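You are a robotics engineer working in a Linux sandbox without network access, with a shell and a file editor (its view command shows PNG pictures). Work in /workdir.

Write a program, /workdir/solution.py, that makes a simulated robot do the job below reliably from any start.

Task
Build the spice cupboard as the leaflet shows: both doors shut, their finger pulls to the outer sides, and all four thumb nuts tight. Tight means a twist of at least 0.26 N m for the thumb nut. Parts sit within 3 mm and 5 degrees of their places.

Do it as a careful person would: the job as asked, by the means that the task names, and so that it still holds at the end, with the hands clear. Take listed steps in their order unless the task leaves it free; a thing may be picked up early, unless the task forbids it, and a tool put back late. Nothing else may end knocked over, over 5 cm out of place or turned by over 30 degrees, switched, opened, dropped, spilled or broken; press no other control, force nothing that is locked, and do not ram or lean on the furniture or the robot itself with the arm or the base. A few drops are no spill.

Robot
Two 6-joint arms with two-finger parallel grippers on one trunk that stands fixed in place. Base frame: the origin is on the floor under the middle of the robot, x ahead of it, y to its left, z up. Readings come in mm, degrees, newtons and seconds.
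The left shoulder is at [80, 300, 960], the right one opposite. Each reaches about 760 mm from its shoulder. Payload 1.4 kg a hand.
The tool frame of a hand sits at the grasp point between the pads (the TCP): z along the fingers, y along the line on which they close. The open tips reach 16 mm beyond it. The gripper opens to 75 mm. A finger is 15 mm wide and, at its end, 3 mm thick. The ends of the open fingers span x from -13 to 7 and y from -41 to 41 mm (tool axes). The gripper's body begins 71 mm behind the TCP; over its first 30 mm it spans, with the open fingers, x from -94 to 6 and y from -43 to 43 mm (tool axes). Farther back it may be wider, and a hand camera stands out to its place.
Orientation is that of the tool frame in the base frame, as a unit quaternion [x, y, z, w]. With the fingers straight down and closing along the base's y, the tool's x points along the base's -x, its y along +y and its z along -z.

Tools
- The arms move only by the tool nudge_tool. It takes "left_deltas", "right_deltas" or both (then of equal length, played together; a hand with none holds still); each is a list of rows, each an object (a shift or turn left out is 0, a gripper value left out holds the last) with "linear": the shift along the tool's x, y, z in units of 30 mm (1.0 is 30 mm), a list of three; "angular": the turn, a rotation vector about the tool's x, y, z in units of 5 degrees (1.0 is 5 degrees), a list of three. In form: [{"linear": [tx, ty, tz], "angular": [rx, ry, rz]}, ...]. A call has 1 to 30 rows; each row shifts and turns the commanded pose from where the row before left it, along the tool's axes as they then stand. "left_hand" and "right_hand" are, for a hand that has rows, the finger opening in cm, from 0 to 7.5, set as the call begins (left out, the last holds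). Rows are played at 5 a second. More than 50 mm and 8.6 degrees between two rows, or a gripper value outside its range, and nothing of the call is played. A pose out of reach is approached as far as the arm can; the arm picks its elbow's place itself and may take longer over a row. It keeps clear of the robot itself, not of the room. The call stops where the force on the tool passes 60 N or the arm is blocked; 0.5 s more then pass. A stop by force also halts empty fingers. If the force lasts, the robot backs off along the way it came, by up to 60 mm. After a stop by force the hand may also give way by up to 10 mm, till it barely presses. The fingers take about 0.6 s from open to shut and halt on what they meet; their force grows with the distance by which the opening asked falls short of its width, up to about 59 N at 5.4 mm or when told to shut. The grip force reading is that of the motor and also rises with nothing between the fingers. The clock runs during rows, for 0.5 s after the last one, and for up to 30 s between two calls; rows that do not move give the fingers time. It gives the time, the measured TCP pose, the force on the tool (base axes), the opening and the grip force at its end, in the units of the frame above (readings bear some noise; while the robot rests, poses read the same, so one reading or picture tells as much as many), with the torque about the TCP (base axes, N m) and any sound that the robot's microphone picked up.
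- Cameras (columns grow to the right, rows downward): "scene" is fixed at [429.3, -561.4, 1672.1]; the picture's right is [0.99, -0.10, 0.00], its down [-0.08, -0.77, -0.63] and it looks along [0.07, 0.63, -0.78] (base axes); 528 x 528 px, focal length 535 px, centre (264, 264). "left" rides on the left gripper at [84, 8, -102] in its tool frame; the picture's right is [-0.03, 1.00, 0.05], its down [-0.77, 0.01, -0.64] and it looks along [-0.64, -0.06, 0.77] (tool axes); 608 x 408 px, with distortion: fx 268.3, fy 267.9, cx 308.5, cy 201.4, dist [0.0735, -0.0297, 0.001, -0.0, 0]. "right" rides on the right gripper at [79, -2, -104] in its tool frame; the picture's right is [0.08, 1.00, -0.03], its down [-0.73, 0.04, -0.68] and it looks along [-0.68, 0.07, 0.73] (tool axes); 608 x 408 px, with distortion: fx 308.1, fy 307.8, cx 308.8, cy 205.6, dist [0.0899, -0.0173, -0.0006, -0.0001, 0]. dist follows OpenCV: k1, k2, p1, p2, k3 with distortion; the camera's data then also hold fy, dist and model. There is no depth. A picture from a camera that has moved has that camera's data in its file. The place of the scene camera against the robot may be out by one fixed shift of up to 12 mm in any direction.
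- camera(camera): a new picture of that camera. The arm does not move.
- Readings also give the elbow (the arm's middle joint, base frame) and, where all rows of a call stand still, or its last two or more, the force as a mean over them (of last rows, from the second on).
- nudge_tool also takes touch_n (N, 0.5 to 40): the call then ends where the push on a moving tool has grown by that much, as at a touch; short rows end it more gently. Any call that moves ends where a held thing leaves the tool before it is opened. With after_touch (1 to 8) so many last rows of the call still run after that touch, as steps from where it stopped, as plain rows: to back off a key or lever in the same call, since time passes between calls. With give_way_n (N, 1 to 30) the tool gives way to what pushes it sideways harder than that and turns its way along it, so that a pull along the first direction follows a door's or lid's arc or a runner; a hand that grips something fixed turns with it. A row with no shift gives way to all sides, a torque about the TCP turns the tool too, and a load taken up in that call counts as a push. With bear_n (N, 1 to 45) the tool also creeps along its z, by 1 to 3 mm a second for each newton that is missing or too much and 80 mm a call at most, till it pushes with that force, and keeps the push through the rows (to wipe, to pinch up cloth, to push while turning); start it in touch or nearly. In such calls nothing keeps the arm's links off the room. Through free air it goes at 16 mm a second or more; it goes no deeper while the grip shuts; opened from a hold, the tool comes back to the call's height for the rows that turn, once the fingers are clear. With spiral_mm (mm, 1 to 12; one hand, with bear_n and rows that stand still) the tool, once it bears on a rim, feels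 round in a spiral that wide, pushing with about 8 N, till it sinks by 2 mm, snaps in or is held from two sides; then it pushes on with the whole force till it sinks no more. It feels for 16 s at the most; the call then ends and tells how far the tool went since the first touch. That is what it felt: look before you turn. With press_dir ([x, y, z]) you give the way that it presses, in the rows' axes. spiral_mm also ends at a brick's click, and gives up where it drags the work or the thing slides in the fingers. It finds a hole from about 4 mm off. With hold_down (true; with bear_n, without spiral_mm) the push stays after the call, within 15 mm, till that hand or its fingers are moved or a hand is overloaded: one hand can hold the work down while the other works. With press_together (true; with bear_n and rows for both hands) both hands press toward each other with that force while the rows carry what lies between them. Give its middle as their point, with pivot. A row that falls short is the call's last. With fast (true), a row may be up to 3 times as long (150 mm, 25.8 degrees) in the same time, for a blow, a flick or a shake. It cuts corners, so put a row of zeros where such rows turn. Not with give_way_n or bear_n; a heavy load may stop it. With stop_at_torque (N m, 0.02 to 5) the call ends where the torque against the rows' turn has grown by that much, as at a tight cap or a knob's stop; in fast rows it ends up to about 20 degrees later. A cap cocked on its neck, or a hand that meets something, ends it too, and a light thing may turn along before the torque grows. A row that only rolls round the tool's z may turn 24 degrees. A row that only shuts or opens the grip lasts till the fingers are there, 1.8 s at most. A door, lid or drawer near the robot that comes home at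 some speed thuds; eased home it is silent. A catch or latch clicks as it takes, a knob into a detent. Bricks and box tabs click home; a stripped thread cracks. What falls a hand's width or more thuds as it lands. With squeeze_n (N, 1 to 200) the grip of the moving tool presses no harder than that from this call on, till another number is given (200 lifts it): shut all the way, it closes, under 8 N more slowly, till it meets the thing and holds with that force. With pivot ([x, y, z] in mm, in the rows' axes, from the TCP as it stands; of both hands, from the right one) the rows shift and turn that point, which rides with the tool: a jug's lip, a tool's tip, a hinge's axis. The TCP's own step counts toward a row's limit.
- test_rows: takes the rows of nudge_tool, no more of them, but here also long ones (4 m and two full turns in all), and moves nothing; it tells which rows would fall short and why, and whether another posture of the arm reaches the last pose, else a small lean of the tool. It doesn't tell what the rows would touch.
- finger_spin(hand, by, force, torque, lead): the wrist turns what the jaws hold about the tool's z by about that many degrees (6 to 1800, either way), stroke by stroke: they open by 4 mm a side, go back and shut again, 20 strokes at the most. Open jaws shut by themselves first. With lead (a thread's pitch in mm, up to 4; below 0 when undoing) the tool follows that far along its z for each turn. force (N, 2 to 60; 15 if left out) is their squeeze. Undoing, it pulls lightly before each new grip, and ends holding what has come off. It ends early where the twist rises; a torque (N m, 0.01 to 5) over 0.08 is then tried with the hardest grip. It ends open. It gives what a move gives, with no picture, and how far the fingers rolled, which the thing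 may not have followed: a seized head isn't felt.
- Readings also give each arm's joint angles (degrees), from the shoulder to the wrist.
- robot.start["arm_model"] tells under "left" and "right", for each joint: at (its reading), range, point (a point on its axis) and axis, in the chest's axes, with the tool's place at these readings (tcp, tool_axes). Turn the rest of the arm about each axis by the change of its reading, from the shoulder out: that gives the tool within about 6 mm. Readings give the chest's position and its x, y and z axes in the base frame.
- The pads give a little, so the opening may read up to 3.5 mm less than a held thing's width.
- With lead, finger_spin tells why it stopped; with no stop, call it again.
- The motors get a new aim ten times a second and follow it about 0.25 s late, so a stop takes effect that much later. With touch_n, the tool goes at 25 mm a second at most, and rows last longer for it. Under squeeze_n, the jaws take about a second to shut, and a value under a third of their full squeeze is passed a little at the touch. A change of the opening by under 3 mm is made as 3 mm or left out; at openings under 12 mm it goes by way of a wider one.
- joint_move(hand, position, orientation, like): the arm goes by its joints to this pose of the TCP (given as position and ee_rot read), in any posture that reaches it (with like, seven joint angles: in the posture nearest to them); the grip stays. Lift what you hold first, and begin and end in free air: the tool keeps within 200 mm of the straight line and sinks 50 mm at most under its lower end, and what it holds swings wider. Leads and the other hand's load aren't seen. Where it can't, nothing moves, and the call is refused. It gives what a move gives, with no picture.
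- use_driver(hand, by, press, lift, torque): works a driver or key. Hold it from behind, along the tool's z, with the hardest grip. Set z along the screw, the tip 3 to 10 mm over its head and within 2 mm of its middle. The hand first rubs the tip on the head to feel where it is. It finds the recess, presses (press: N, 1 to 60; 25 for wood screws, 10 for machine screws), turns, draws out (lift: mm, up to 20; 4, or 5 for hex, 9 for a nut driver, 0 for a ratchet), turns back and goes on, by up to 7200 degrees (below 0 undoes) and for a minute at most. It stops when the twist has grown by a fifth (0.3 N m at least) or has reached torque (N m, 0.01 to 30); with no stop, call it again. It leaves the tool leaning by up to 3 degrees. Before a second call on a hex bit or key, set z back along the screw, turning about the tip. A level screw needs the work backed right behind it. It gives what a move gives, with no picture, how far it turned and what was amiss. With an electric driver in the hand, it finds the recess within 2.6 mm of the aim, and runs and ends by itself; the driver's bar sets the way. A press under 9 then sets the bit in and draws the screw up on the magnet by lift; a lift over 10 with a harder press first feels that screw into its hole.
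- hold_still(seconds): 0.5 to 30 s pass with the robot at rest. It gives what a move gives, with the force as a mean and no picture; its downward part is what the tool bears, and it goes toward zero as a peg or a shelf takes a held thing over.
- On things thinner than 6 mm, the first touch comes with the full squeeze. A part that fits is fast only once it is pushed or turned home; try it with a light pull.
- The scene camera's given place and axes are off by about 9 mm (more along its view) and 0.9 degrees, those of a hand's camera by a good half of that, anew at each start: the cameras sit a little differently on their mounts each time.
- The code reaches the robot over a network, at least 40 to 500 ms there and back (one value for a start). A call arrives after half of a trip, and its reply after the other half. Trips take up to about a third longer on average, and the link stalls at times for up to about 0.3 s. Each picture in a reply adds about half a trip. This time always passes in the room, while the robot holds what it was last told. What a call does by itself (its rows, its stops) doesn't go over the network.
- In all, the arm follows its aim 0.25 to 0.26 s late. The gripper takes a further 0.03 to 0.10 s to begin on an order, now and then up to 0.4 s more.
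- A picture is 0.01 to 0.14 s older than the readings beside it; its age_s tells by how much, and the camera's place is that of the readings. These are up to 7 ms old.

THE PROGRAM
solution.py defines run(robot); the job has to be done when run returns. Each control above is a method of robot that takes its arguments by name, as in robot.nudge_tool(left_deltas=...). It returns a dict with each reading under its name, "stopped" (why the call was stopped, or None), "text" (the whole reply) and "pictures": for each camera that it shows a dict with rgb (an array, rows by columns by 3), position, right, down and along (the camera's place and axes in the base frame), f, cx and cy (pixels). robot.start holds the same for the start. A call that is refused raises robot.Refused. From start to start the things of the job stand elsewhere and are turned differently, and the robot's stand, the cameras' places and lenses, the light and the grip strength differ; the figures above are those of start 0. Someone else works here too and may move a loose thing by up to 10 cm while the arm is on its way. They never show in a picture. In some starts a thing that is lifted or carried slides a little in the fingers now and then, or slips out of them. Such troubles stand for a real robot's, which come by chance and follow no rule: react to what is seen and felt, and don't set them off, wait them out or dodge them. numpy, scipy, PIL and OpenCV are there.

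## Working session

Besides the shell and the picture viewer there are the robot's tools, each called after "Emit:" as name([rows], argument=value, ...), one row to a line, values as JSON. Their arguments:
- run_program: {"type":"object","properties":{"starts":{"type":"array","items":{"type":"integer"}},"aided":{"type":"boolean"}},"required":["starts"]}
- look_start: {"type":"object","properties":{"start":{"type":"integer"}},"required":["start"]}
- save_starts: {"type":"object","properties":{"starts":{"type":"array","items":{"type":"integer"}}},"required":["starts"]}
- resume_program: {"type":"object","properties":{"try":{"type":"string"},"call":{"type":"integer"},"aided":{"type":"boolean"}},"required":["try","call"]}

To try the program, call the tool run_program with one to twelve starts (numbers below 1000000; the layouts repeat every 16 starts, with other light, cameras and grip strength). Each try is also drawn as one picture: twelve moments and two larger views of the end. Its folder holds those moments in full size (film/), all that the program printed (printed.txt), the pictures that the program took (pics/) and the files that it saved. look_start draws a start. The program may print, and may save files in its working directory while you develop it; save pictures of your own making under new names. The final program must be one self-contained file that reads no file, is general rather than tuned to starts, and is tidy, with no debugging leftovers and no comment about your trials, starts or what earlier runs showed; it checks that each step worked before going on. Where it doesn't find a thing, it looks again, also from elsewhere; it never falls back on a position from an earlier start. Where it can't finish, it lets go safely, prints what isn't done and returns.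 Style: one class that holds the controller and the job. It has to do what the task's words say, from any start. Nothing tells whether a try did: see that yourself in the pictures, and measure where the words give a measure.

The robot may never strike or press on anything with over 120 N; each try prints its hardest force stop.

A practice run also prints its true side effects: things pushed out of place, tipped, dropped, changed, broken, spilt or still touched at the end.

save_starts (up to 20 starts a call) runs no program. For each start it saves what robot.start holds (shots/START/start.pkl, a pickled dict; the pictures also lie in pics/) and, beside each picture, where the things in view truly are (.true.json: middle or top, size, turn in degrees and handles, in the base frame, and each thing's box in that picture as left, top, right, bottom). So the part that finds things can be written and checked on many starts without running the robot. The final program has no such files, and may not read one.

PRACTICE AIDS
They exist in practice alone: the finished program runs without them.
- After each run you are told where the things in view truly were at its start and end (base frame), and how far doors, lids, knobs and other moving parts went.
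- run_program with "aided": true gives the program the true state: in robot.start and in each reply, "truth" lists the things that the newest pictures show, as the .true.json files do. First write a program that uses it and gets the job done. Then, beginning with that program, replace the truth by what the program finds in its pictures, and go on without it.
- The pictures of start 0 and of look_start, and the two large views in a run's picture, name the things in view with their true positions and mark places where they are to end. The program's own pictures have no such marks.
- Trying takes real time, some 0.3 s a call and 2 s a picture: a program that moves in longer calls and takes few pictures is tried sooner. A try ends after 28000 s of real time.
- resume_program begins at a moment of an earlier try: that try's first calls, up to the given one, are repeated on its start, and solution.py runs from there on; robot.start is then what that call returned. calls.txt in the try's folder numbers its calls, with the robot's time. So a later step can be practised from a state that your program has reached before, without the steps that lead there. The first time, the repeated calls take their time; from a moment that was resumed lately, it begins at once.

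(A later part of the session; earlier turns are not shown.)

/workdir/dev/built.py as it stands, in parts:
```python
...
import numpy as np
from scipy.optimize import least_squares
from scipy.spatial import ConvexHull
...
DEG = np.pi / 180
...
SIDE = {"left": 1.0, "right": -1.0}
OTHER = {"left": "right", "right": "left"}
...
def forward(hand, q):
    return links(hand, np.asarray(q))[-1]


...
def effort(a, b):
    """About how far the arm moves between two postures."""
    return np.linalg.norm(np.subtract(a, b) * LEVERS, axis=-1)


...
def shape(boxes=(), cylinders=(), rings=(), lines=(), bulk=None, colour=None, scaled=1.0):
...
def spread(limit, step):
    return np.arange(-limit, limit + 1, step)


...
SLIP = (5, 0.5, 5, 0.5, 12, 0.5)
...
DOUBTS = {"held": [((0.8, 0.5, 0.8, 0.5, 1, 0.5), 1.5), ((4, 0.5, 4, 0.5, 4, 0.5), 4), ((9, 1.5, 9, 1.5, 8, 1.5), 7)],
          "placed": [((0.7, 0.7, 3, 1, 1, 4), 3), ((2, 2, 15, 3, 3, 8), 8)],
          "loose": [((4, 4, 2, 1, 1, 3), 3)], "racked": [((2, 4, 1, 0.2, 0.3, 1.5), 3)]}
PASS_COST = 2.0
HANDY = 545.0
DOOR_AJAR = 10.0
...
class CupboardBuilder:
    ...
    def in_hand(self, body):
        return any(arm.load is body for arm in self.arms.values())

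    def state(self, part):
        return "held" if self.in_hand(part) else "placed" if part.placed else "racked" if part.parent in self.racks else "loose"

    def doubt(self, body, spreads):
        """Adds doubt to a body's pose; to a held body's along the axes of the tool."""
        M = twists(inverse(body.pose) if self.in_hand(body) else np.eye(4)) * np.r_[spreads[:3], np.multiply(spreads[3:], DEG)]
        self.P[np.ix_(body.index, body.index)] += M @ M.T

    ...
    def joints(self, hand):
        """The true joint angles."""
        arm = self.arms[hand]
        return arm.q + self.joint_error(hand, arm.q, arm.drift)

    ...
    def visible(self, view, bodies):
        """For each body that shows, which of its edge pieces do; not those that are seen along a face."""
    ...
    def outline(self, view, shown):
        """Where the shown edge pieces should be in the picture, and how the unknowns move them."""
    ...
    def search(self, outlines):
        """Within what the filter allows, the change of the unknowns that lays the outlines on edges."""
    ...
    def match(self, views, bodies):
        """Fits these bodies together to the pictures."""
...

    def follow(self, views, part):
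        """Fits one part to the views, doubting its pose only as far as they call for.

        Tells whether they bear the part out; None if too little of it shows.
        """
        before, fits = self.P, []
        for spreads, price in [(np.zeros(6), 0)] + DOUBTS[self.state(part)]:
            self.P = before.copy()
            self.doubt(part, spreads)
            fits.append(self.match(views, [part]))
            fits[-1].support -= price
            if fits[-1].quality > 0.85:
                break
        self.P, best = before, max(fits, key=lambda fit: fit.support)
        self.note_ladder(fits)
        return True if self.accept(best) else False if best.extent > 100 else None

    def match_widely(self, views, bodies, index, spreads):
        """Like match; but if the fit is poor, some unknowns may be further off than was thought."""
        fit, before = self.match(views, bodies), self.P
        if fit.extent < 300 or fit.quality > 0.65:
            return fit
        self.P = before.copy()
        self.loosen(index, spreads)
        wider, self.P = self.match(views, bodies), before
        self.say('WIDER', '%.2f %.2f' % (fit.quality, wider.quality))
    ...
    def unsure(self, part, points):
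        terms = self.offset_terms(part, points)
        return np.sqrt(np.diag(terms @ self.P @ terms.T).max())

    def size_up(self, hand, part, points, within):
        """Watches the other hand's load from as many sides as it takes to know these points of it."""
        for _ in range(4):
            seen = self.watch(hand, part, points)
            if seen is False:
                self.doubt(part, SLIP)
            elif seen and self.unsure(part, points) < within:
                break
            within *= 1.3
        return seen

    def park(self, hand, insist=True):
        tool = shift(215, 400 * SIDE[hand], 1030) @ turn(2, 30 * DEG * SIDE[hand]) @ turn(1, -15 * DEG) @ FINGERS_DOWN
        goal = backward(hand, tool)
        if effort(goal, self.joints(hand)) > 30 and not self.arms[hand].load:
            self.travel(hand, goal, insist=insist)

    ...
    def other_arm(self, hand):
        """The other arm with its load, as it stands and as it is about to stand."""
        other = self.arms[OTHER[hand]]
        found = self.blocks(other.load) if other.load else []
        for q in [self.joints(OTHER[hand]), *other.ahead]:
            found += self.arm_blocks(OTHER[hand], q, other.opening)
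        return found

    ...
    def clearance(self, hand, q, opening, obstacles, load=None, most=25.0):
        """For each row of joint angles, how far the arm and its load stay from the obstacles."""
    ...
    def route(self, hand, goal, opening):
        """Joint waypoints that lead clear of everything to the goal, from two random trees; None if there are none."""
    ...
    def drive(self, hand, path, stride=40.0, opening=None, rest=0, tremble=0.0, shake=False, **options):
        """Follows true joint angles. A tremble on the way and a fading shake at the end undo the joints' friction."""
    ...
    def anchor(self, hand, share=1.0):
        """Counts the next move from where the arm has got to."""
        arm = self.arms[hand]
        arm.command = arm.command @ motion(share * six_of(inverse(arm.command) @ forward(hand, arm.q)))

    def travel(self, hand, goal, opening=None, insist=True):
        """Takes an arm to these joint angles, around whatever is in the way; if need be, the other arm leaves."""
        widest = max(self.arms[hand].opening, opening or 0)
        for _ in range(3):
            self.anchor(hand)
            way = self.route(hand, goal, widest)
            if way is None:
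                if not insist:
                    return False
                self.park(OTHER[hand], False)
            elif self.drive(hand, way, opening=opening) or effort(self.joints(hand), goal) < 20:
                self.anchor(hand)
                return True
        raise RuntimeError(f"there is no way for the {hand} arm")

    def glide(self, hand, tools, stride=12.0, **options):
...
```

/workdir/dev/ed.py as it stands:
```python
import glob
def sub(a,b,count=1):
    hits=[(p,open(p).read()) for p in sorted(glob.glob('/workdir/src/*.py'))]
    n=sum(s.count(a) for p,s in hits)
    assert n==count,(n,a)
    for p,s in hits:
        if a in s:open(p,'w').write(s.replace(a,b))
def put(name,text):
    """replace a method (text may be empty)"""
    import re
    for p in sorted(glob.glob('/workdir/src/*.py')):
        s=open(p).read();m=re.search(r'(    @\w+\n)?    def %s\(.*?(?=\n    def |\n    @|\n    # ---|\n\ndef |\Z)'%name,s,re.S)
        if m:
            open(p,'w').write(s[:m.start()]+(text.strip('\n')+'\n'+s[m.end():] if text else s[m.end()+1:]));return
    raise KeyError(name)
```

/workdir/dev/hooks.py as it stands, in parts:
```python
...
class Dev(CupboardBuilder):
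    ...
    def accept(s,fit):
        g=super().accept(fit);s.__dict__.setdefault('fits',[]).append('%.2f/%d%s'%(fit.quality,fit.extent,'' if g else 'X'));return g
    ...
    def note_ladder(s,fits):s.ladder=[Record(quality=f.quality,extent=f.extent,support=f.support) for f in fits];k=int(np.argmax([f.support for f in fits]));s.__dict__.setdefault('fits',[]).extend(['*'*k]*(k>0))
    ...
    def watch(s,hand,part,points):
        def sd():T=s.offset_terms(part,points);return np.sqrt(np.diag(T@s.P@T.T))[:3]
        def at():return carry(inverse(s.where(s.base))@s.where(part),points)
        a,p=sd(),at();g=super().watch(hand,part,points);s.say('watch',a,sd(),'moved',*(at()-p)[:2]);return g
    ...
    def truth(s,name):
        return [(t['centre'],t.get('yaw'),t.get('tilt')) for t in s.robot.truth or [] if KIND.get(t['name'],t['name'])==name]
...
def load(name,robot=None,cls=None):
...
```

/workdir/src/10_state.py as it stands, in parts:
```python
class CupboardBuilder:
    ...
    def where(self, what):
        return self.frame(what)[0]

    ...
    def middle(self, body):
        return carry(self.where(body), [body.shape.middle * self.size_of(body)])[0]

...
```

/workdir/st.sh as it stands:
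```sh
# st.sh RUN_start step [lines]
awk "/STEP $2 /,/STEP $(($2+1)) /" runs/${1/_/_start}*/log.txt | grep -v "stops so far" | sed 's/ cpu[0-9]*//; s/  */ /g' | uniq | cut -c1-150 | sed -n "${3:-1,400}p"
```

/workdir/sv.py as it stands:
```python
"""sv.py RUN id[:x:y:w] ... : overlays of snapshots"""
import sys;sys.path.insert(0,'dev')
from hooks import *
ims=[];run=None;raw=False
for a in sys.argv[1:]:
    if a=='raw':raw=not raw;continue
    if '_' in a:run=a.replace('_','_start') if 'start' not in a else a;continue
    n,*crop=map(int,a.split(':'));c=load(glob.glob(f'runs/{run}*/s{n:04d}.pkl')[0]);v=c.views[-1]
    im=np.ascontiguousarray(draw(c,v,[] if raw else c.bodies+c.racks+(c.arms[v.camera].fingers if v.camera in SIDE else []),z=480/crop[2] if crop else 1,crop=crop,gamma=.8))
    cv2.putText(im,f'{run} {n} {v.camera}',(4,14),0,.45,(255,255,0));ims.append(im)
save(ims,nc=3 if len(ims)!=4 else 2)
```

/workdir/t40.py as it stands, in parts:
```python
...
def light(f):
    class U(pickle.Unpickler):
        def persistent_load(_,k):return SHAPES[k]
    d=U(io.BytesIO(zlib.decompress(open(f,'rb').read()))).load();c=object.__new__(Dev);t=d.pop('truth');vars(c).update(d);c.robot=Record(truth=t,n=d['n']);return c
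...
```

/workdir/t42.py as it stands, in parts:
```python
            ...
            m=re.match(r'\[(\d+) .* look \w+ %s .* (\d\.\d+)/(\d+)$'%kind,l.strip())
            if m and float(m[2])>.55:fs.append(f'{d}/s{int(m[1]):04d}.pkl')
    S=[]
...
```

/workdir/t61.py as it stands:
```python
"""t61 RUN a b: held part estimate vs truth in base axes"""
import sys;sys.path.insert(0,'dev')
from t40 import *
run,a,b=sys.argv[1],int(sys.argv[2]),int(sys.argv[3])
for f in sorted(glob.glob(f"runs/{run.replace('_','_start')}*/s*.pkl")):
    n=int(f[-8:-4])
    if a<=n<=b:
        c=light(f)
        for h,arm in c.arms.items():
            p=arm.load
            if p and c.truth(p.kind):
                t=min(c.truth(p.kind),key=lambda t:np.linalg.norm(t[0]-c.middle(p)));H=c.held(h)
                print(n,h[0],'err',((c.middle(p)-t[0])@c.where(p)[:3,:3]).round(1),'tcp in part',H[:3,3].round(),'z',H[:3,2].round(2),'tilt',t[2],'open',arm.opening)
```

View /workdir/v/a.png

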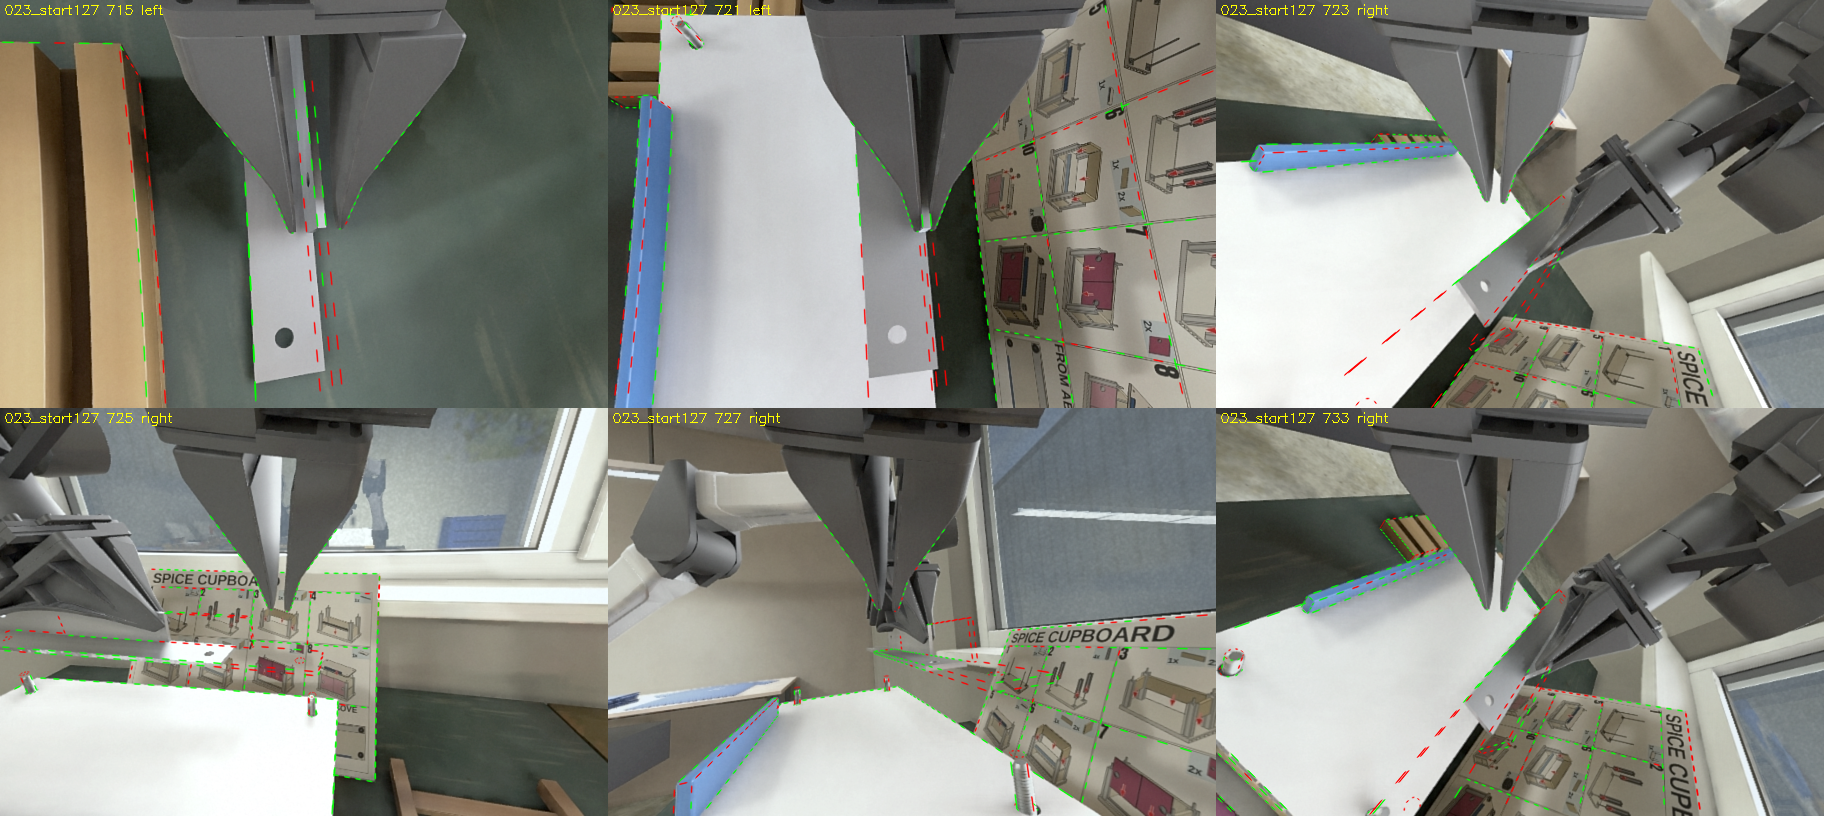

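```bash
cd /workdir && cat t40.py | cut -c1-200 | head -8; cat > t72.py <<'EOF'
"""t72 RUN kind : estimate vs truth over time"""
import sys;sys.path.insert(0,'dev')
from t40 import *
run,kind=sys.argv[1:3];last=None
for f in sorted(glob.glob(f"runs/{run.replace('_','_start')}*/s*.pkl")):
    n=int(f[-8:-4])
    if n>int(sys.argv[3]):break
    c=light(f);ps=[b for b in c.bodies if b.kind==kind]
    if ps and c.truth(kind):
        t=c.truth(kind)[0];e=((c.middle(ps[0])-t[0])@c.where(ps[0])[:3,:3]).round()
        if last is None or abs(e-last).max()>4:print(n,t,e);last=e
EOF
python t72.py 023_127 rail 716; grep "locate rail" runs/023_start127/log.txt; grep -n "def doubt" -A14 src/10_state.py; grep -n "def attach" -A22 src/10_state.py;  grep -n "def state" -A8 src/10_state.py
```

```text
"""true in-hand position over time and the estimate's error"""
import sys;sys.path.insert(0,'dev')
from replay import *
def light(f):
    class U(pickle.Unpickler):
        def persistent_load(_,k):return SHAPES[k]
    d=U(io.BytesIO(zlib.decompress(open(f,'rb').read()))).load();c=object.__new__(Dev);t=d.pop('truth');vars(c).update(d);c.robot=Record(truth=t,n=d['n']);return c
if __name__=='__main__':
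41 ([575.0, 420.0, 735.0], 96.0, 0) [1. 1. 1.]
343 ([581.0, 340.0, 735.0], 96.0, 0) [ -0. -80.   1.]
363 ([304.0, 136.0, 753.0], -69.0, 3) [ -2. -76.  -4.]
419 ([504.0, 496.0, 735.0], -92.0, 0) [ -0. -75.   4.]
[39 54s cpu50] locate rail 1.03/0.90 [574. 419.  -2.]
[39 54s cpu50] locate rail 0.84/0.74 [577. 396.  -2.]
80:    def doubt(self, body, spreads):
81-        """Adds doubt to a body's pose; to a held body's along the axes of the tool."""
82-        M = twists(inverse(body.pose) if self.in_hand(body) else np.eye(4)) * np.r_[spreads[:3], np.multiply(spreads[3:], DEG)]
83-        self.P[np.ix_(body.index, body.index)] += M @ M.T
84-
85-    def redraw(self, body, twin):
86-        """Describes a symmetric body in axes that are turned by one of its symmetries."""
87-        M, index = twists(twin), body.index
88-        body.pose, self.x[index] = body.pose @ inverse(twin), M @ self.x[index]
89-        self.P[index] = M @ self.P[index]
90-        self.P[:, index] = self.P[:, index] @ M.T
91-
92-    @staticmethod
93-    def sharpened(hand, q, tool, turn_weight):
94-        """Rounded joint angles, made finer by a reading of the tool's pose."""
66:    def attach(self, body, parent, pose, spreads):
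67-        """Gives a body a new pose on the bench, the base or a hand; spreads in mm and degrees."""
68-        body.parent, body.pose = parent, pose
69-        self.loosen(body.index, np.r_[spreads[:3], np.multiply(spreads[3:], DEG)], keep=0.0)
70-
71-    def leave_on(self, body, parent):
72-        self.attach(body, parent, inverse(self.where(parent)) @ self.where(body), np.full(6, 2.0))
73-
74-    def in_hand(self, body):
75-        return any(arm.load is body for arm in self.arms.values())
76-
77-    def state(self, part):
78-        return "held" if self.in_hand(part) else "placed" if part.placed else "racked" if part.parent in self.racks else "loose"
79-
80-    def doubt(self, body, spreads):
81-        """Adds doubt to a body's pose; to a held body's along the axes of the tool."""
82-        M = twists(inverse(body.pose) if self.in_hand(body) else np.eye(4)) * np.r_[spreads[:3], np.multiply(spreads[3:], DEG)]
83-        self.P[np.ix_(body.index, body.index)] += M @ M.T
84-
85-    def redraw(self, body, twin):
86-        """Describes a symmetric body in axes that are turned by one of its symmetries."""
87-        M, index = twists(twin), body.index
88-        body.pose, self.x[index] = body.pose @ inverse(twin), M @ self.x[index]
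77:    def state(self, part):
78-        return "held" if self.in_hand(part) else "placed" if part.placed else "racked" if part.parent in self.racks else "loose"
79-
80-    def doubt(self, body, spreads):
81-        """Adds doubt to a body's pose; to a held body's along the axes of the tool."""
82-        M = twists(inverse(body.pose) if self.in_hand(body) else np.eye(4)) * np.r_[spreads[:3], np.multiply(spreads[3:], DEG)]
83-        self.P[np.ix_(body.index, body.index)] += M @ M.T
84-
85-    def redraw(self, body, twin):
```

```bash
cd /workdir && cat > t73.py <<'EOF'
"""margin of slid hypotheses over the ordinary ladder"""
import sys,re;sys.path.insert(0,'dev')
from hooks import *
for run in sys.argv[1:]:
    d='runs/'+run.replace('_','_start');N=0;out=[];t0=time.process_time()
    for l in open(d+'/log.txt'):
        m=re.match(r'\[(\d+) .*?\] look (left|right) ([a-z ]+?) \d.* (\d\.\d\d)/(\d+)X?$',l.strip())
        if not m or m[3] in('post','nut') or float(m[4])>.8 or int(m[5])<100 or int(m[1])>760:continue
        c=load(f'{d}/s{int(m[1]):04d}.pkl');v=c.views[-1];c.say=lambda *a:0;T=c.where(v.camera)[:3,3]
        held=[a.load for a in c.arms.values() if a.load and a.load.kind==m[3]]
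        part=held[0] if held else min([b for b in c.bodies if b.kind==m[3]],key=lambda b:np.linalg.norm(c.middle(b)-T))
        if part.placed and not held:continue
        tr=c.truth(part.kind);err=min((((c.middle(part)-t[0])@c.where(part)[:3,:3]) for t in tr),key=np.linalg.norm)[1] if tr else np.nan
        x,P=c.x,c.P;st=c.state(part);F=[]
        def fit(sp,y):
            c.x,c.P=x.copy(),P.copy();c.x[part.index[1]]+=y;c.doubt(part,sp);return c.match([v],[part])
        for sp,pr,*_ in [(np.zeros(6),0)]+DOUBTS[st][:3 if held else 1]:
            f=fit(sp,0);F.append((f.support-pr,f.quality))
        S=[]
        for y in np.r_[-104:0:13,13:105:13]:
            if abs(y)<part.shape.bounds[1][1]:
                f=fit((4,.5,4,.5,3,.5) if held else (2,5,1,.5,.5,1.5),y);S.append((f.support,f.quality,y))
        N+=1;a,b=max(F),max(S)
        if b[0]-a[0]>3 or abs(err)>12:print(run,m[1],st,m[3],'base %.1f q%.2f  slid %.1f q%.2f y%d  margin %.1f err %.0f'%(*a,*b,b[0]-a[0],err),flush=True)
    print(run,N,'cases %.0fs'%(time.process_time()-t0))
EOF
(python t73.py 023_127 023_118 023_121 023_122 023_124 > v/o1 2>&1 & python t73.py 023_128 023_131 023_132 023_135 023_139 022_113 022_116 > v/o2 2>&1; wait); cat v/o1 v/o2
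```

```text
023_127 343 loose rail base 4.8 q0.78  slid 10.6 q0.97 y91  margin 5.8 err -80
023_127 346 loose rail base 3.9 q0.70  slid 11.6 q1.00 y78  margin 7.7 err -79
023_127 349 loose rail base 5.7 q0.80  slid 11.5 q0.98 y78  margin 5.8 err -79
023_127 404 loose rail base 2.6 q0.69  slid 10.2 q0.95 y65  margin 7.6 err -74
023_127 407 loose rail base 3.8 q0.73  slid 10.3 q0.95 y65  margin 6.5 err -74
023_127 409 loose rail base 3.1 q0.72  slid 10.2 q0.97 y78  margin 7.0 err -74
023_127 710 loose rail base 4.1 q0.67  slid 11.9 q0.96 y65  margin 7.8 err -77
023_127 713 loose rail base 5.5 q0.71  slid 13.7 q0.98 y91  margin 8.1 err -77
023_127 715 loose rail base 4.9 q0.65  slid 14.0 q0.97 y91  margin 9.1 err -77
023_127 723 held rail base -0.5 q0.37  slid 9.0 q0.91 y65  margin 9.5 err -76
023_127 725 held rail base 1.3 q0.56  slid 10.1 q0.96 y65  margin 8.8 err -72
023_127 727 held rail base 3.5 q0.55  slid 10.5 q0.93 y52  margin 7.0 err -72
023_127 733 held rail base -1.3 q0.30  slid 8.2 q0.85 y65  margin 9.5 err -71
023_127 735 held rail base 3.9 q0.47  slid 4.7 q0.64 y13  margin 0.7 err -76
023_127 737 held rail base -1.9 q0.47  slid 5.2 q0.74 y78  margin 7.1 err -76
023_127 739 held rail base 2.2 q0.50  slid 10.4 q0.87 y78  margin 8.2 err -82
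023_127 745 held rail base 7.0 q0.62  slid 12.9 q0.98 y78  margin 5.9 err -81
023_127 747 held rail base -0.0 q0.40  slid 10.4 q0.94 y78  margin 10.5 err -81
023_127 749 held rail base 4.2 q0.61  slid 8.8 q0.86 y78  margin 4.6 err -91
023_127 751 held rail base -2.2 q0.31  slid 7.6 q0.95 y78  margin 9.8 err -91
023_127 756 held rail base 4.6 q0.62  slid 11.5 q0.91 y91  margin 6.9 err -107
023_127 758 held rail base -2.8 q0.42  slid 7.1 q0.75 y91  margin 9.9 err -107
023_127 760 held rail base 5.2 q0.60  slid 10.7 q0.84 y104  margin 5.6 err -109
023_127 28 cases 18s
023_118 12 cases 7s
023_121 8 cases 4s
023_122 376 held track base 11.7 q0.69  slid 14.8 q0.72 y-26  margin 3.1 err -4
023_122 381 held track base 9.3 q0.59  slid 16.9 q0.72 y-39  margin 7.6 err -3
023_122 396 held track base 9.7 q0.71  slid 14.3 q0.71 y-13  margin 4.6 err -1
023_122 406 held track base 5.4 q0.57  slid 10.1 q0.66 y13  margin 4.8 err -6
023_122 414 held track base 12.9 q0.71  slid 16.7 q0.79 y52  margin 3.8 err -10
023_122 418 held track base 15.8 q0.70  slid 18.1 q0.78 y-78  margin 2.3 err -24
023_122 426 held track base 3.3 q0.45  slid 9.0 q0.61 y13  margin 5.7 err -25
023_122 428 held track base 0.8 q0.49  slid 11.3 q0.76 y26  margin 10.5 err -25
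023_122 432 held track base 16.7 q0.71  slid 21.8 q0.81 y-26  margin 5.1 err -0
023_122 443 held track base 0.8 q0.50  slid 4.8 q0.66 y26  margin 3.9 err 1
023_122 451 held track base 16.2 q0.76  slid 19.6 q0.83 y-26  margin 3.3 err 0
023_122 611 held short plank base 1.4 q0.53  slid 5.0 q0.85 y26  margin 3.6 err 1
023_122 42 cases 29s
023_124 8 cases 4s
023_128 10 cases 7s
023_131 401 loose rail base 3.3 q0.73  slid 6.4 q0.79 y52  margin 3.2 err 0
023_131 10 cases 4s
023_132 553 held long plank base 2.2 q0.72  slid 7.1 q0.85 y65  margin 4.9 err -1
023_132 6 cases 3s
023_135 367 held track base 10.6 q0.75  slid 13.7 q0.81 y13  margin 3.1 err 1
023_135 13 cases 8s
023_139 16 cases 9s
022_113 24 cases 14s
022_116 561 loose long plank base 0.7 q0.50  slid 2.1 q0.61 y-78  margin 1.5 err 68
022_116 563 loose long plank base 0.9 q0.50  slid 2.0 q0.58 y-52  margin 1.0 err 68
022_116 26 cases 15s
```

```bash
cd /workdir && sh st.sh 023_122 7 | grep -v "settle\|watch\|WIDER" | cut -c1-110 | sed -n 12,75p; python sv.py 023_122 345 376 381 396 414 428 2>&1 | tail -1
```

```text
[327 968s] look left 0.72/221 0.94/882
[329 971s] look left 0.93/221 0.98/1279
[331 976s] look left 0.89/221 0.92/2101
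[331 976s] locate track 0.99/0.91 [673. 260. -2.]
[331 976s] locate track 0.96/0.87 [678. 219. -2.]
[331 976s] DRAG [-9.6 -2.8 0. ] [29.93 29.93]
[333 982s] look left track 0.00/0X 0.81/2447
[339 998s] look left 0.93/221 1.00/833
[341 1001s] look left 0.89/221 0.98/863
[343 1004s] look left 0.82/221 0.83/2794
[343 1004s] locate track 1.04/0.95 [659. 254. -2.]
[343 1004s] locate track 1.02/0.92 [655. 274. -1.]
[343 1004s] PLAN track left 11.516893074503573 101 -18.0
[345 1009s] look left track 0.88/235 0.78/981 0.94/2047
[347 1015s] look left track 0.89/234 0.84/363 0.91/2640
[349 1020s] look left track 0.91/234 0.00/0X 0.97/3218
[352 1030s] gripped 18.4 17.496353694560085 [ 0.08 0. -0.67 -0. 0. -0. ]
[353 1032s] WAY left inf 0.0 0.0 4.8569421390037775
[356 1041s] look right track 0.95/215 0.90/2827 0.54/935
[356 1041s] PASS 10 4.8569421390037775 5.437738418663005
[358 1047s] look right track 0.93/228 0.89/4606 0.85/1951
[361 1056s] look right track 0.95/228 0.86/4620 0.82/2335
[363 1061s] look right track 0.93/228 0.85/4261 0.77/2416
[366 1071s] gripped 17.3 17.496353694560085 [-0.63 0. -0.06 -0. -0. 0. ]
[368 1076s] LEFT left tip 0 slant 0 gap 3.8 (3.8) end 25/60 room 20 lag 6
[368 1076s] WAY right inf 0.0 0.0 2.64170958536412
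[371 1081s] look left track 0.91/221 0.84/2731 ** 0.52/2330
[371 1081s] PASS 55 2.64170958536412 8.675778588669216
[371 1081s] WAY right inf 0.0 0.0 2.64170958536412
[374 1088s] look left track 0.97/221 0.76/4148 0.67/2413
[374 1088s] PASS 55 2.64170958536412 3.744848139696436
[376 1093s] look left track 0.90/234 0.85/2648 0.63/2274
[379 1102s] look left track 0.92/234 0.85/2789 * 0.84/2229
[381 1107s] look left track 0.97/234 0.85/3067 * 0.63/2628
[382 1110s] gripped 2.2 17.496353694560085 [0.65 0. 0.28 0. 0.01 0. ]
[384 1115s] LEFT left tip 0 slant -10 gap -1.1 (-1.1) end 25/60 room 33 lag 6
[384 1115s] TROUBLE the track did not come between the fingers
[384 1115s] WAY right inf 0.0 0.0 2.6481484057015723
[388 1126s] look left track 1.00/221 0.88/2529 * 0.75/3217
[388 1126s] PASS 55 2.6481484057015723 6.897175658390584
[388 1126s] WAY right inf 0.0 0.0 2.6481484057015723
[392 1137s] look left track 0.89/221 0.85/2986 * 0.53/1657
[392 1137s] PASS 55 2.6481484057015723 2.6924524162581784
[394 1140s] look left track 0.74/235 0.86/3305 * 0.66/2298
[396 1146s] look left track 0.73/235 0.86/3449 0.66/2245
[398 1151s] look left track 0.77/235 0.88/3429 ** 0.63/2284
[400 1158s] gripped 0.0 17.496353694560085 [-0.85 0. -0.38 -0. 0. 0. ]
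[402 1162s] LEFT left tip 0 slant 0 gap 4.5 (4.5) end 25/60 room 25 lag 3
[402 1162s] TROUBLE the track did not come between the fingers
[402 1162s] WAY right inf 0.0 0.0 2.650533377130911
[406 1174s] look left track 0.92/221 0.81/3180 * 0.57/3207
[406 1174s] PASS 55 2.650533377130911 13.372240384852027
[406 1174s] WAY right inf 0.0 0.0 2.650533377130911
[409 1180s] look left track 1.00/221 0.83/2891 0.75/4629
[409 1180s] PASS 55 2.650533377130911 9.71408122114924
[409 1180s] WAY right inf 0.0 0.0 2.650533377130911
[412 1188s] look left track 0.89/221 0.86/3640 * 0.67/2667
[412 1188s] PASS 55 2.650533377130911 3.0484721927530725
[414 1192s] look left track 0.86/234 0.85/3270 *** 0.70/2432
[416 1197s] look left track 0.82/234 0.85/3351 0.62/2485
[418 1202s] look left track 0.79/234 0.86/3112 *** 0.67/3057
[420 1209s] gripped 18.0 17.496353694560085 [ 0. 0. 0.84 -0. -0. 0. ]
[422 1214s] LEFT right tip 0 slant 0 gap 6.7 (6.7) end 25/60 room 16 lag 0
[422 1214s] WAY left 2.1039677931101597 -18.0 4.0 4.842692845045594
```

View /workdir/v/a.png

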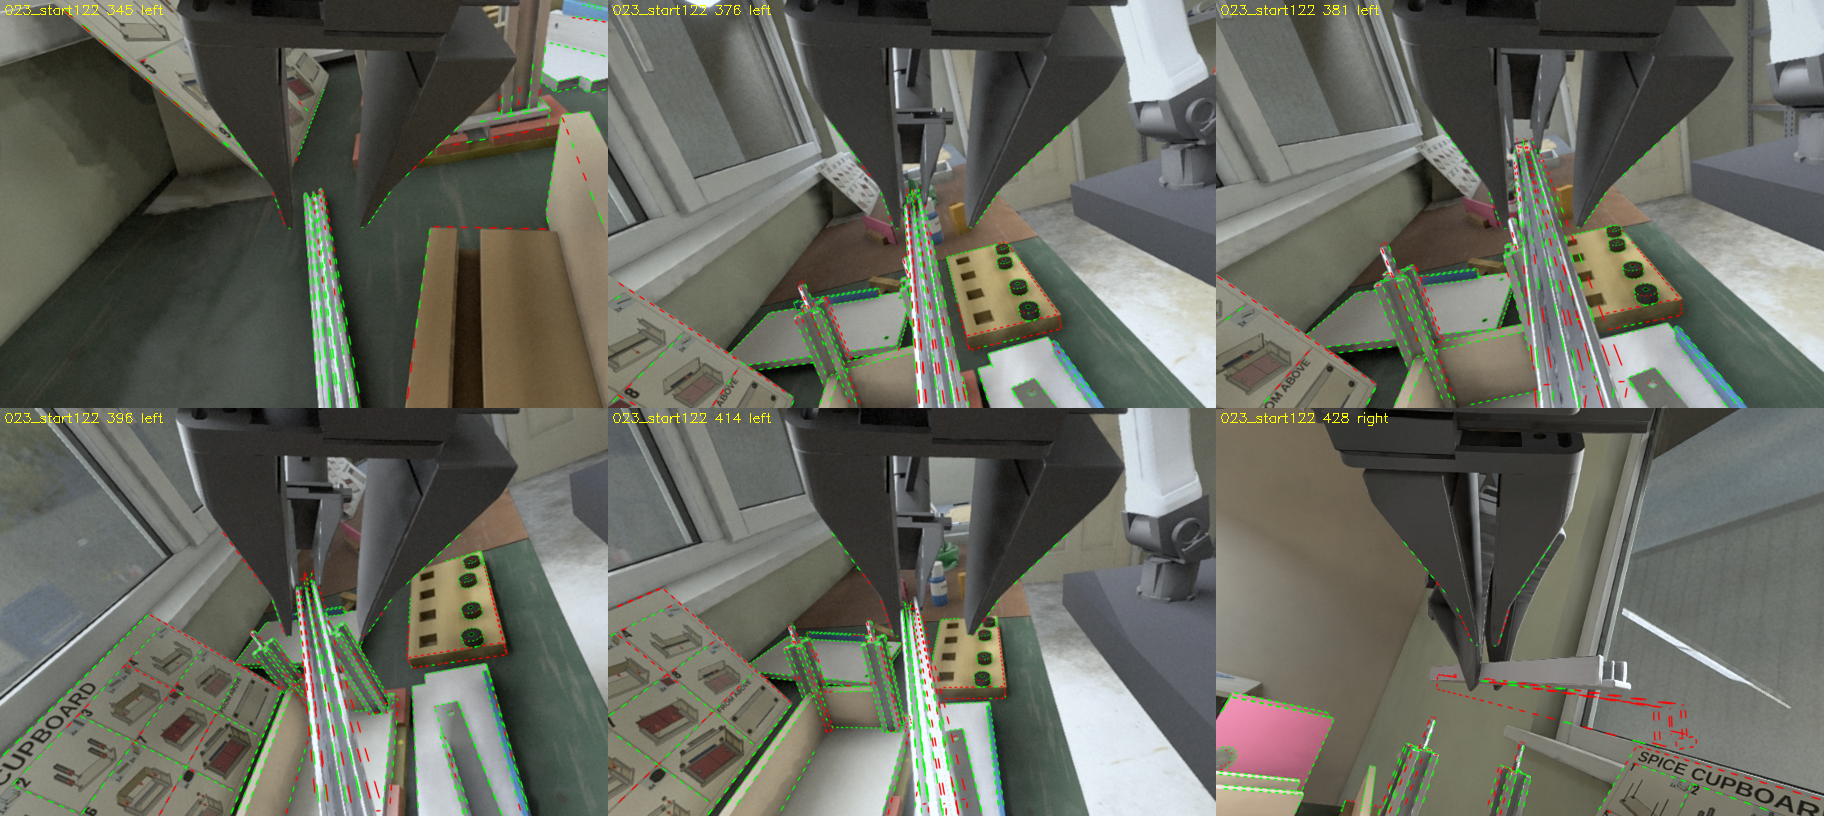

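```bash
cd /workdir && python t61.py 023_122 356 470 | cut -c1-110
```

```text
356 l err [-1.1 -1.5  4.1] tcp in part [ 0.  3. 19.] z [ 0.04 -0.34 -0.94] tilt 4 open 18.4
358 l err [1.  1.9 3. ] tcp in part [-1. -1. 20.] z [ 0.   -0.34 -0.94] tilt 4 open 18.4
361 l err [1.2 1.7 2.9] tcp in part [-1. -0. 20.] z [-0.01 -0.34 -0.94] tilt 5 open 18.2
363 l err [1.3 1.7 2.9] tcp in part [-1. -0. 20.] z [-0.01 -0.34 -0.94] tilt 5 open 18.2
371 r err [ 1.5 -2.6  9.2] tcp in part [ -0. -95.  16.] z [-0.01  0.63 -0.78] tilt 7 open 17.2
374 r err [ 1.3 -4.1  7.1] tcp in part [ -0. -94.  18.] z [-0.02  0.64 -0.77] tilt 9 open 17.2
376 r err [ 1.2 -4.   6.9] tcp in part [ -0. -94.  18.] z [-0.01  0.63 -0.77] tilt 9 open 17.2
379 r err [ 1.2 -2.9  7.8] tcp in part [ -1. -94.  19.] z [ 0.01  0.62 -0.79] tilt 10 open 17.0
381 r err [ 0.8 -2.7  7.8] tcp in part [  0. -95.  19.] z [ 0.01  0.62 -0.79] tilt 10 open 17.0
388 r err [-2.4 -1.3  6.6] tcp in part [  1. -96.  20.] z [ 0.02  0.63 -0.77] tilt 10 open 16.8
392 r err [-1.5 -1.9  9.3] tcp in part [  1. -95.  19.] z [ 0.02  0.63 -0.78] tilt 12 open 16.8
394 r err [ 1.9 -0.9 11. ] tcp in part [ -1. -96.  19.] z [ 0.01  0.62 -0.78] tilt 12 open 16.8
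396 r err [ 1.9 -1.1 10.6] tcp in part [ -1. -96.  19.] z [ 0.02  0.62 -0.78] tilt 12 open 16.8
398 r err [ 1.4 -5.1 13.1] tcp in part [ -1. -89.  24.] z [ 0.02  0.57 -0.82] tilt 12 open 16.8
406 r err [-2.5 -6.4  8.1] tcp in part [ -0. -90.  25.] z [ 0.05  0.6  -0.8 ] tilt 5 open 16.7
409 r err [ 1.  -6.   6.1] tcp in part [ -1. -91.  26.] z [ 0.03  0.63 -0.77] tilt 21 open 16.7
412 r err [-0.6 -5.5  3.7] tcp in part [  0. -92.  26.] z [ 0.03  0.64 -0.76] tilt 8 open 16.7
414 r err [-2.1 -9.6  3.6] tcp in part [  1. -87.  30.] z [ 0.07  0.61 -0.79] tilt 8 open 16.7
416 r err [ -2.  -10.6   1.4] tcp in part [  1. -86.  31.] z [ 0.07  0.62 -0.78] tilt 8 open 16.7
418 r err [ -2.6 -24.3  -9.7] tcp in part [  1. -73.  40.] z [ 0.11  0.65 -0.75] tilt 8 open 16.7
424 l err [ -0.3 -25.7 -10.5] tcp in part [-0. 36. 21.] z [ 0.   -0.5  -0.87] tilt 9 open 17.9
426 l err [ -0.2 -25.4 -10.3] tcp in part [ 0. 36. 21.] z [ 0.   -0.5  -0.87] tilt 9 open 17.9
428 l err [ -0.1 -25.3 -10.4] tcp in part [-0. 36. 21.] z [ 0.   -0.5  -0.87] tilt 10 open 17.9
430 l err [-0.  -0.5  1.4] tcp in part [-0. 11. 10.] z [ 0.03 -0.46 -0.89] tilt 10 open 17.9
432 l err [ 0.6 -0.   2. ] tcp in part [-1. 11. 10.] z [ 0.03 -0.46 -0.89] tilt 10 open 17.7
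437 l err [ 1.3  1.3 -0.4] tcp in part [-1. 11. 12.] z [ 0.04 -0.46 -0.88] tilt 43 open 17.7
439 l err [ 1.3  1.2 -0.3] tcp in part [-1. 11. 12.] z [ 0.04 -0.46 -0.89] tilt 43 open 17.7
441 l err [ 1.3  1.3 -0.3] tcp in part [-1. 11. 12.] z [ 0.04 -0.46 -0.89] tilt 43 open 17.7
443 l err [ 1.3  1.3 -0.3] tcp in part [-1. 11. 12.] z [ 0.04 -0.46 -0.89] tilt 44 open 17.5
449 l err [1.  0.2 0.2] tcp in part [-1. 11. 12.] z [ 0.04 -0.46 -0.89] tilt 49 open 17.3
451 l err [ 1.1  0.1 -0. ] tcp in part [-1. 11. 12.] z [ 0.04 -0.46 -0.89] tilt 49 open 17.3
454 l err [ 0.8  3.8 -1.1] tcp in part [-1.  7. 13.] z [ 0.06 -0.49 -0.87] tilt 49 open 17.3
456 l err [ 0.7  3.9 -1. ] tcp in part [-1.  7. 12.] z [ 0.06 -0.48 -0.87] tilt 50 open 17.3
462 r err [-0.9 -1.1 -0.1] tcp in part [  1. -33.  17.] z [-0.    0.67 -0.74] tilt 19 open 16.7
466 r err [-0.4  0.5  1. ] tcp in part [  0. -33.  16.] z [-0.    0.67 -0.74] tilt 12 open 16.7
468 r err [-0.4  0.6  0.8] tcp in part [  0. -34.  17.] z [-0.    0.67 -0.74] tilt 12 open 16.7
```

```bash
cd /workdir && cat > t74.py <<'EOF'
"""quality of watches on held parts against the true error"""
import sys,re,collections;sys.path.insert(0,'dev')
from t40 import *
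R=collections.defaultdict(list)
for d in sorted(glob.glob('runs/02[23]_*')):
    prev=None
    for l in open(d+'/log.txt'):
        if '] watch' in l and prev:
            c=light(f'{d}/s{int(prev[1]):04d}.pkl')
            for a in c.arms.values():
                p=a.load
                if p and p.kind==prev[3] and c.truth(p.kind):
                    R[p.kind].append((float(prev[4]),min(np.linalg.norm(t[0]-c.middle(p)) for t in c.truth(p.kind))))
        prev=re.match(r'\[(\d+) .*?\] look (left|right) ([a-z ]+?) \d.* (\d\.\d\d)/(\d+)$',l.strip())
for k,v in R.items():
    v=np.array(v);print('%-12s'%k,*['q<%.2f: %3d err %.1f/%.1f |'%(b,m.sum(),np.median(v[m,1]) if m.any() else 0,v[m,1].max(initial=0)) for a,b in((0,.6),(.6,.7),(.7,.78),(.78,.85),(.85,1.01)) for m in[(v[:,0]>=a)&(v[:,0]<b)]])
EOF
python t74.py
```

```text
post         q<0.60:   0 err 0.0/0.0 | q<0.70:   7 err 0.7/1.8 | q<0.78:   8 err 1.1/1.8 | q<0.85:  47 err 1.1/4.1 | q<1.01: 164 err 1.1/4.0 |
long plank   q<0.60:   3 err 1.1/2.2 | q<0.70:   7 err 1.4/2.2 | q<0.78:   9 err 1.6/2.5 | q<0.85:  19 err 1.2/1.9 | q<1.01: 104 err 1.1/3.2 |
short plank  q<0.60:   0 err 0.0/0.0 | q<0.70:   3 err 1.0/1.6 | q<0.78:  13 err 1.0/1.6 | q<0.85:  15 err 1.0/2.1 | q<1.01: 169 err 1.2/2.8 |
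track        q<0.60:   7 err 4.5/10.6 | q<0.70:   3 err 6.6/8.3 | q<0.78:  13 err 1.5/8.6 | q<0.85:  16 err 1.5/7.2 | q<1.01:  39 err 1.5/4.0 |
shelf        q<0.60:   0 err 0.0/0.0 | q<0.70:   3 err 0.7/1.3 | q<0.78:   5 err 1.4/1.7 | q<0.85:  11 err 1.3/2.0 | q<1.01:  19 err 1.2/2.1 |
door         q<0.60:   0 err 0.0/0.0 | q<0.70:   0 err 0.0/0.0 | q<0.78:   1 err 1.6/1.6 | q<0.85:   4 err 1.3/1.8 | q<1.01:  93 err 1.2/2.2 |
top          q<0.60:   0 err 0.0/0.0 | q<0.70:   1 err 3.3/3.3 | q<0.78:   3 err 3.6/4.5 | q<0.85:   8 err 3.9/4.5 | q<1.01:  38 err 3.6/4.8 |
rail         q<0.60:  30 err 131.6/183.2 | q<0.70:  15 err 122.2/171.2 | q<0.78:   4 err 56.6/143.0 | q<0.85:  11 err 1.1/1.8 | q<1.01:  49 err 1.5/3.0 |
nut          q<0.60:   1 err 2.4/2.4 | q<0.70:   4 err 2.2/254.3 | q<0.78:   3 err 100.6/100.7 | q<0.85:   9 err 104.8/237.3 | q<1.01:  37 err 100.9/259.7 |
```

```bash
cd /workdir && python - <<'EOF'
import sys;sys.path.insert(0,'dev')
from hooks import *
c=load('runs/023_start118/c1237.pkl');print(np.isfinite(c.x).all(),np.isfinite(c.P).all(),np.linalg.eigvalsh(c.P)[[0,-1]])
v=c.views[-1];others=[b for b in c.bodies if not c.in_hand(b)]
e=c.outline(v,c.visible(v,others));print(np.isfinite(e.A).all(),abs(e.A).max(),np.isfinite(e.share).all())
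bad=0
for k in range(300):
    try:c.search([e])
    except np.linalg.LinAlgError:bad+=1
print(bad)
c=load('runs/023_start121/c1129.pkl')
for h in SIDE:print(h,c.arms[h].q/DEG,c.where(h)[:3,3],c.clearance(h,c.joints(h)[None],c.arms[h].opening,c.other_arm(h),None,60.),c.arms[h].opening,(forward(h,c.arms[h].q)-c.where(h))[:3,3])
EOF
grep -h "would meet" runs/0{19,20,21,22,23}*/log.txt | cut -c1-160; grep -c "would meet" runs/0{19,20,21,22,23}*/log.txt | grep -v :0; grep -n "linalg\.\(svd\|eig\|inv\|solve\|lstsq\|chol\)\|except\|ConvexHull(" src/*.py | cut -c1-130
```

```text
True True [-0. 81.]
True 640.3797977397279 True
3
left [-61.26  13.11  97.91  23.4   50.29 -13.5 ] [ 388.48   -1.09 1023.83] [20.41] 6.7 [-7.05 -5.35 10.19]
right [25.11 46.49 48.49 84.88  9.6  84.62] [ 479.24 -120.44  935.63] [19.14] 32.9 [ 1.36  0.46 -0.62]
  ! 1127 None ['left hand out of reach, approached as far as the arm can: row 18 (row 18: the arm would meet the other arm; short by 14.0 mm and 2.0 degrees)']
  ! 1128 None ['left hand out of reach, approached as far as the arm can: row 1 (row 1: the arm would meet the other arm; short by 30.0 mm and 3.0 degrees)']
  ! 1129 None ['left hand out of reach, approached as far as the arm can: row 1 (row 1: the arm would meet the other arm; short by 6.0 mm and 0.0 degrees)']
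  ! 751 None ['right hand out of reach, approached as far as the arm can: row 18 (row 18: the arm would meet the other arm; short by 4.0 mm and 4.0 degrees)']
runs/023_start121/log.txt:3
runs/023_start132/log.txt:1
src/05_shapes.py:35:    return np.resize(np.unique(ConvexHull(points).equations.round(5), axis=0), (PLANES, 4))
src/10_state.py:97:        return q + J.T @ np.linalg.solve(J @ J.T + np.eye(6), weight * six_of(inverse(frames[-1]) @ tool))
src/10_state.py:132:        trim = np.linalg.solve(weighted @ J + 1e-6 * np.eye(6), weighted)
src/20_vision.py:148:        values, vectors = np.linalg.eigh(self.P[np.ix_(used, used)])
src/20_vision.py:149:        U, S, _ = np.linalg.svd(A[:, used] @ (vectors * np.sqrt(values.clip(0))), full_matrices=False)
src/20_vision.py:211:        K = self.P[:, used] @ np.linalg.inv(np.eye(len(used)) + information @ self.P[np.ix_(used, used)])
src/25_find.py:364:        self.bench_edges = ConvexHull(np.concatenate(footprints)).equations
src/50_job.py:467:            except (RuntimeError, self.robot.Refused) as trouble:
src/50_job.py:491:            except (RuntimeError, self.robot.Refused) as trouble:
src/50_job.py:502:        except (RuntimeError, self.robot.Refused) as trouble:
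```

```bash
cd /workdir && cat > e3.py <<'EOF'
import sys;sys.path.insert(0,'dev')
from ed import *
sub("U, S, _ = np.linalg.svd(A[:, used] @ (vectors * np.sqrt(values.clip(0))), full_matrices=False)",
    'U, S, _ = svd(A[:, used] @ (vectors * np.sqrt(values.clip(0))), full_matrices=False, lapack_driver="gesvd")')
sub("from scipy.optimize import","from scipy.linalg import svd\nfrom scipy.optimize import")
put('follow','''
    def follow(self, views, part):
        """Fits one part to the views, doubting its pose only as far as they call for. It may have slid lengthwise.

        Tells whether they bear the part out; None if too little of it shows.
        """
        x, P, state, fits = self.x, self.P, self.state(part), []
        trials = [(np.zeros(6), 0, 0)] + [(spreads, price, 0) for spreads, price in DOUBTS[state]]
        if state in SLID:
            trials += [(SLID[state], 5, slid) for slid in spread(104, 13) if 0 < abs(slid) < part.shape.bounds[1, 1]]
        for spreads, price, slid in trials:
            self.x, self.P = x.copy(), P.copy()
            self.x[part.index[1]] += slid
            self.doubt(part, spreads)
            fit = self.match(views, [part])
            fit.support -= price
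            if not slid or fit.quality > 0.87 and fit.support > 0:
                fits.append(fit)
            if not slid and fit.quality > 0.85:
                break
        self.x, self.P, best = x, P, max(fits, key=lambda fit: fit.support)
        self.note_ladder(fits)
        part.quality = best.quality
        return True if self.accept(best) else False if best.extent > 100 else None
''')
sub('PASS_COST = 2.0\n','SLID = {"held": (4, 0.5, 4, 0.5, 3, 0.5), "loose": (2, 5, 1, 0.5, 0.5, 1.5), "racked": (2, 5, 1, 0.2, 0.3, 1.5)}\nPASS_COST = 2.0\n')
put('size_up','''
    def size_up(self, hand, part, points, within):
        """Watches the other hand's load from as many sides as it takes to know these points of it."""
        for quality in (0.77, 0.7, 0.6, 0.0):
            seen = self.watch(hand, part, points)
            if seen is False or seen and part.quality < quality:
                self.doubt(part, SLIP)
            elif seen and self.unsure(part, points) < within:
                break
            within *= 1.3
        return seen
''')
put('travel','''
    def travel(self, hand, goal, opening=None, insist=True):
        """Takes an arm to these joint angles, around whatever is in the way; if need be, the other arm leaves."""
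        widest = max(self.arms[hand].opening, opening or 0)
        for _ in range(3):
            self.anchor(hand)
            way = self.route(hand, goal, widest)
            if way is not None and (self.drive(hand, way, opening=opening) or effort(self.joints(hand), goal) < 20):
                self.anchor(hand)
                return True
            if not insist:
                return False
            self.park(OTHER[hand], False)
        raise RuntimeError(f"there is no way for the {hand} arm")
''')
EOF
python e3.py; grep -n "note_ladder" -A3 dev/hooks.py | cut -c1-220; grep -n "self.x\[.*\] *[+-]\?=\|self.x *[+-]=" src/*.py | cut -c1-140; for r in 131 124; do grep "TWIST\|NOTE tight" runs/023_start$r/log.txt | awk '/TWIST/{printf "%d:%d ",-$6,$NF*100} /NOTE/{print "| "$6}'; done
```

```text
23:    def note_ladder(s,fits):s.ladder=[Record(quality=f.quality,extent=f.extent,support=f.support) for f in fits];k=int(np.argmax([f.support for f in fits]));s.__dict__.setdefault('fits',[]).extend(['*'*k]*(k>0))
24-    def note_way(s,*a):s.__dict__.setdefault('ways',[]).append(a)
25-    def let_go(s,hand,part,opening):
26-        s.ways=[];super().let_go(hand,part,opening);m,t,sl,g,r=max(s.ways,key=lambda w:w[0]);g0=max((w for w in s.ways if not w[1]),key=lambda w:w[0])[3];s.ways=[];A=s.arms[hand]
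src/10_state.py:18:            self.x[errors[12:24]] = np.r_[SAG, PLAY]
src/10_state.py:88:        body.pose, self.x[index] = body.pose @ inverse(twin), M @ self.x[index]
src/25_find.py:183:            self.x[part.index[1]] += slid
2:30 4:36 6:14 8:28 11:11 13:22 15:40 18:35 20:35 22:37 25:48 26:46 29:54 | 6.3
1:18 3:26 5:17 8:17 10:25 12:32 15:28 17:47 20:50 22:49 24:69 | 6.0
0:31 2:29 5:31 7:43 9:35 12:39 14:58 | 6.2
0:36 2:48 4:54 | 6.3
1:15 3:22 5:15 8:17 10:27 12:27 14:30 17:34 19:39 22:38 24:49 26:66 | 7.0
1:9 3:35 6:11 8:38 10:22 13:47 15:29 18:30 20:34 22:57 | 7.0
1:15 3:19 5:20 8:34 10:33 12:37 15:41 16:35 19:50 21:43 23:43 26:50 28:55 | 7.3
0:42 3:28 5:32 7:42 10:48 13:40 15:22 18:15 21:12 23:26 25:35 27:44 29:51 31:47 34:64 | 7.1
```

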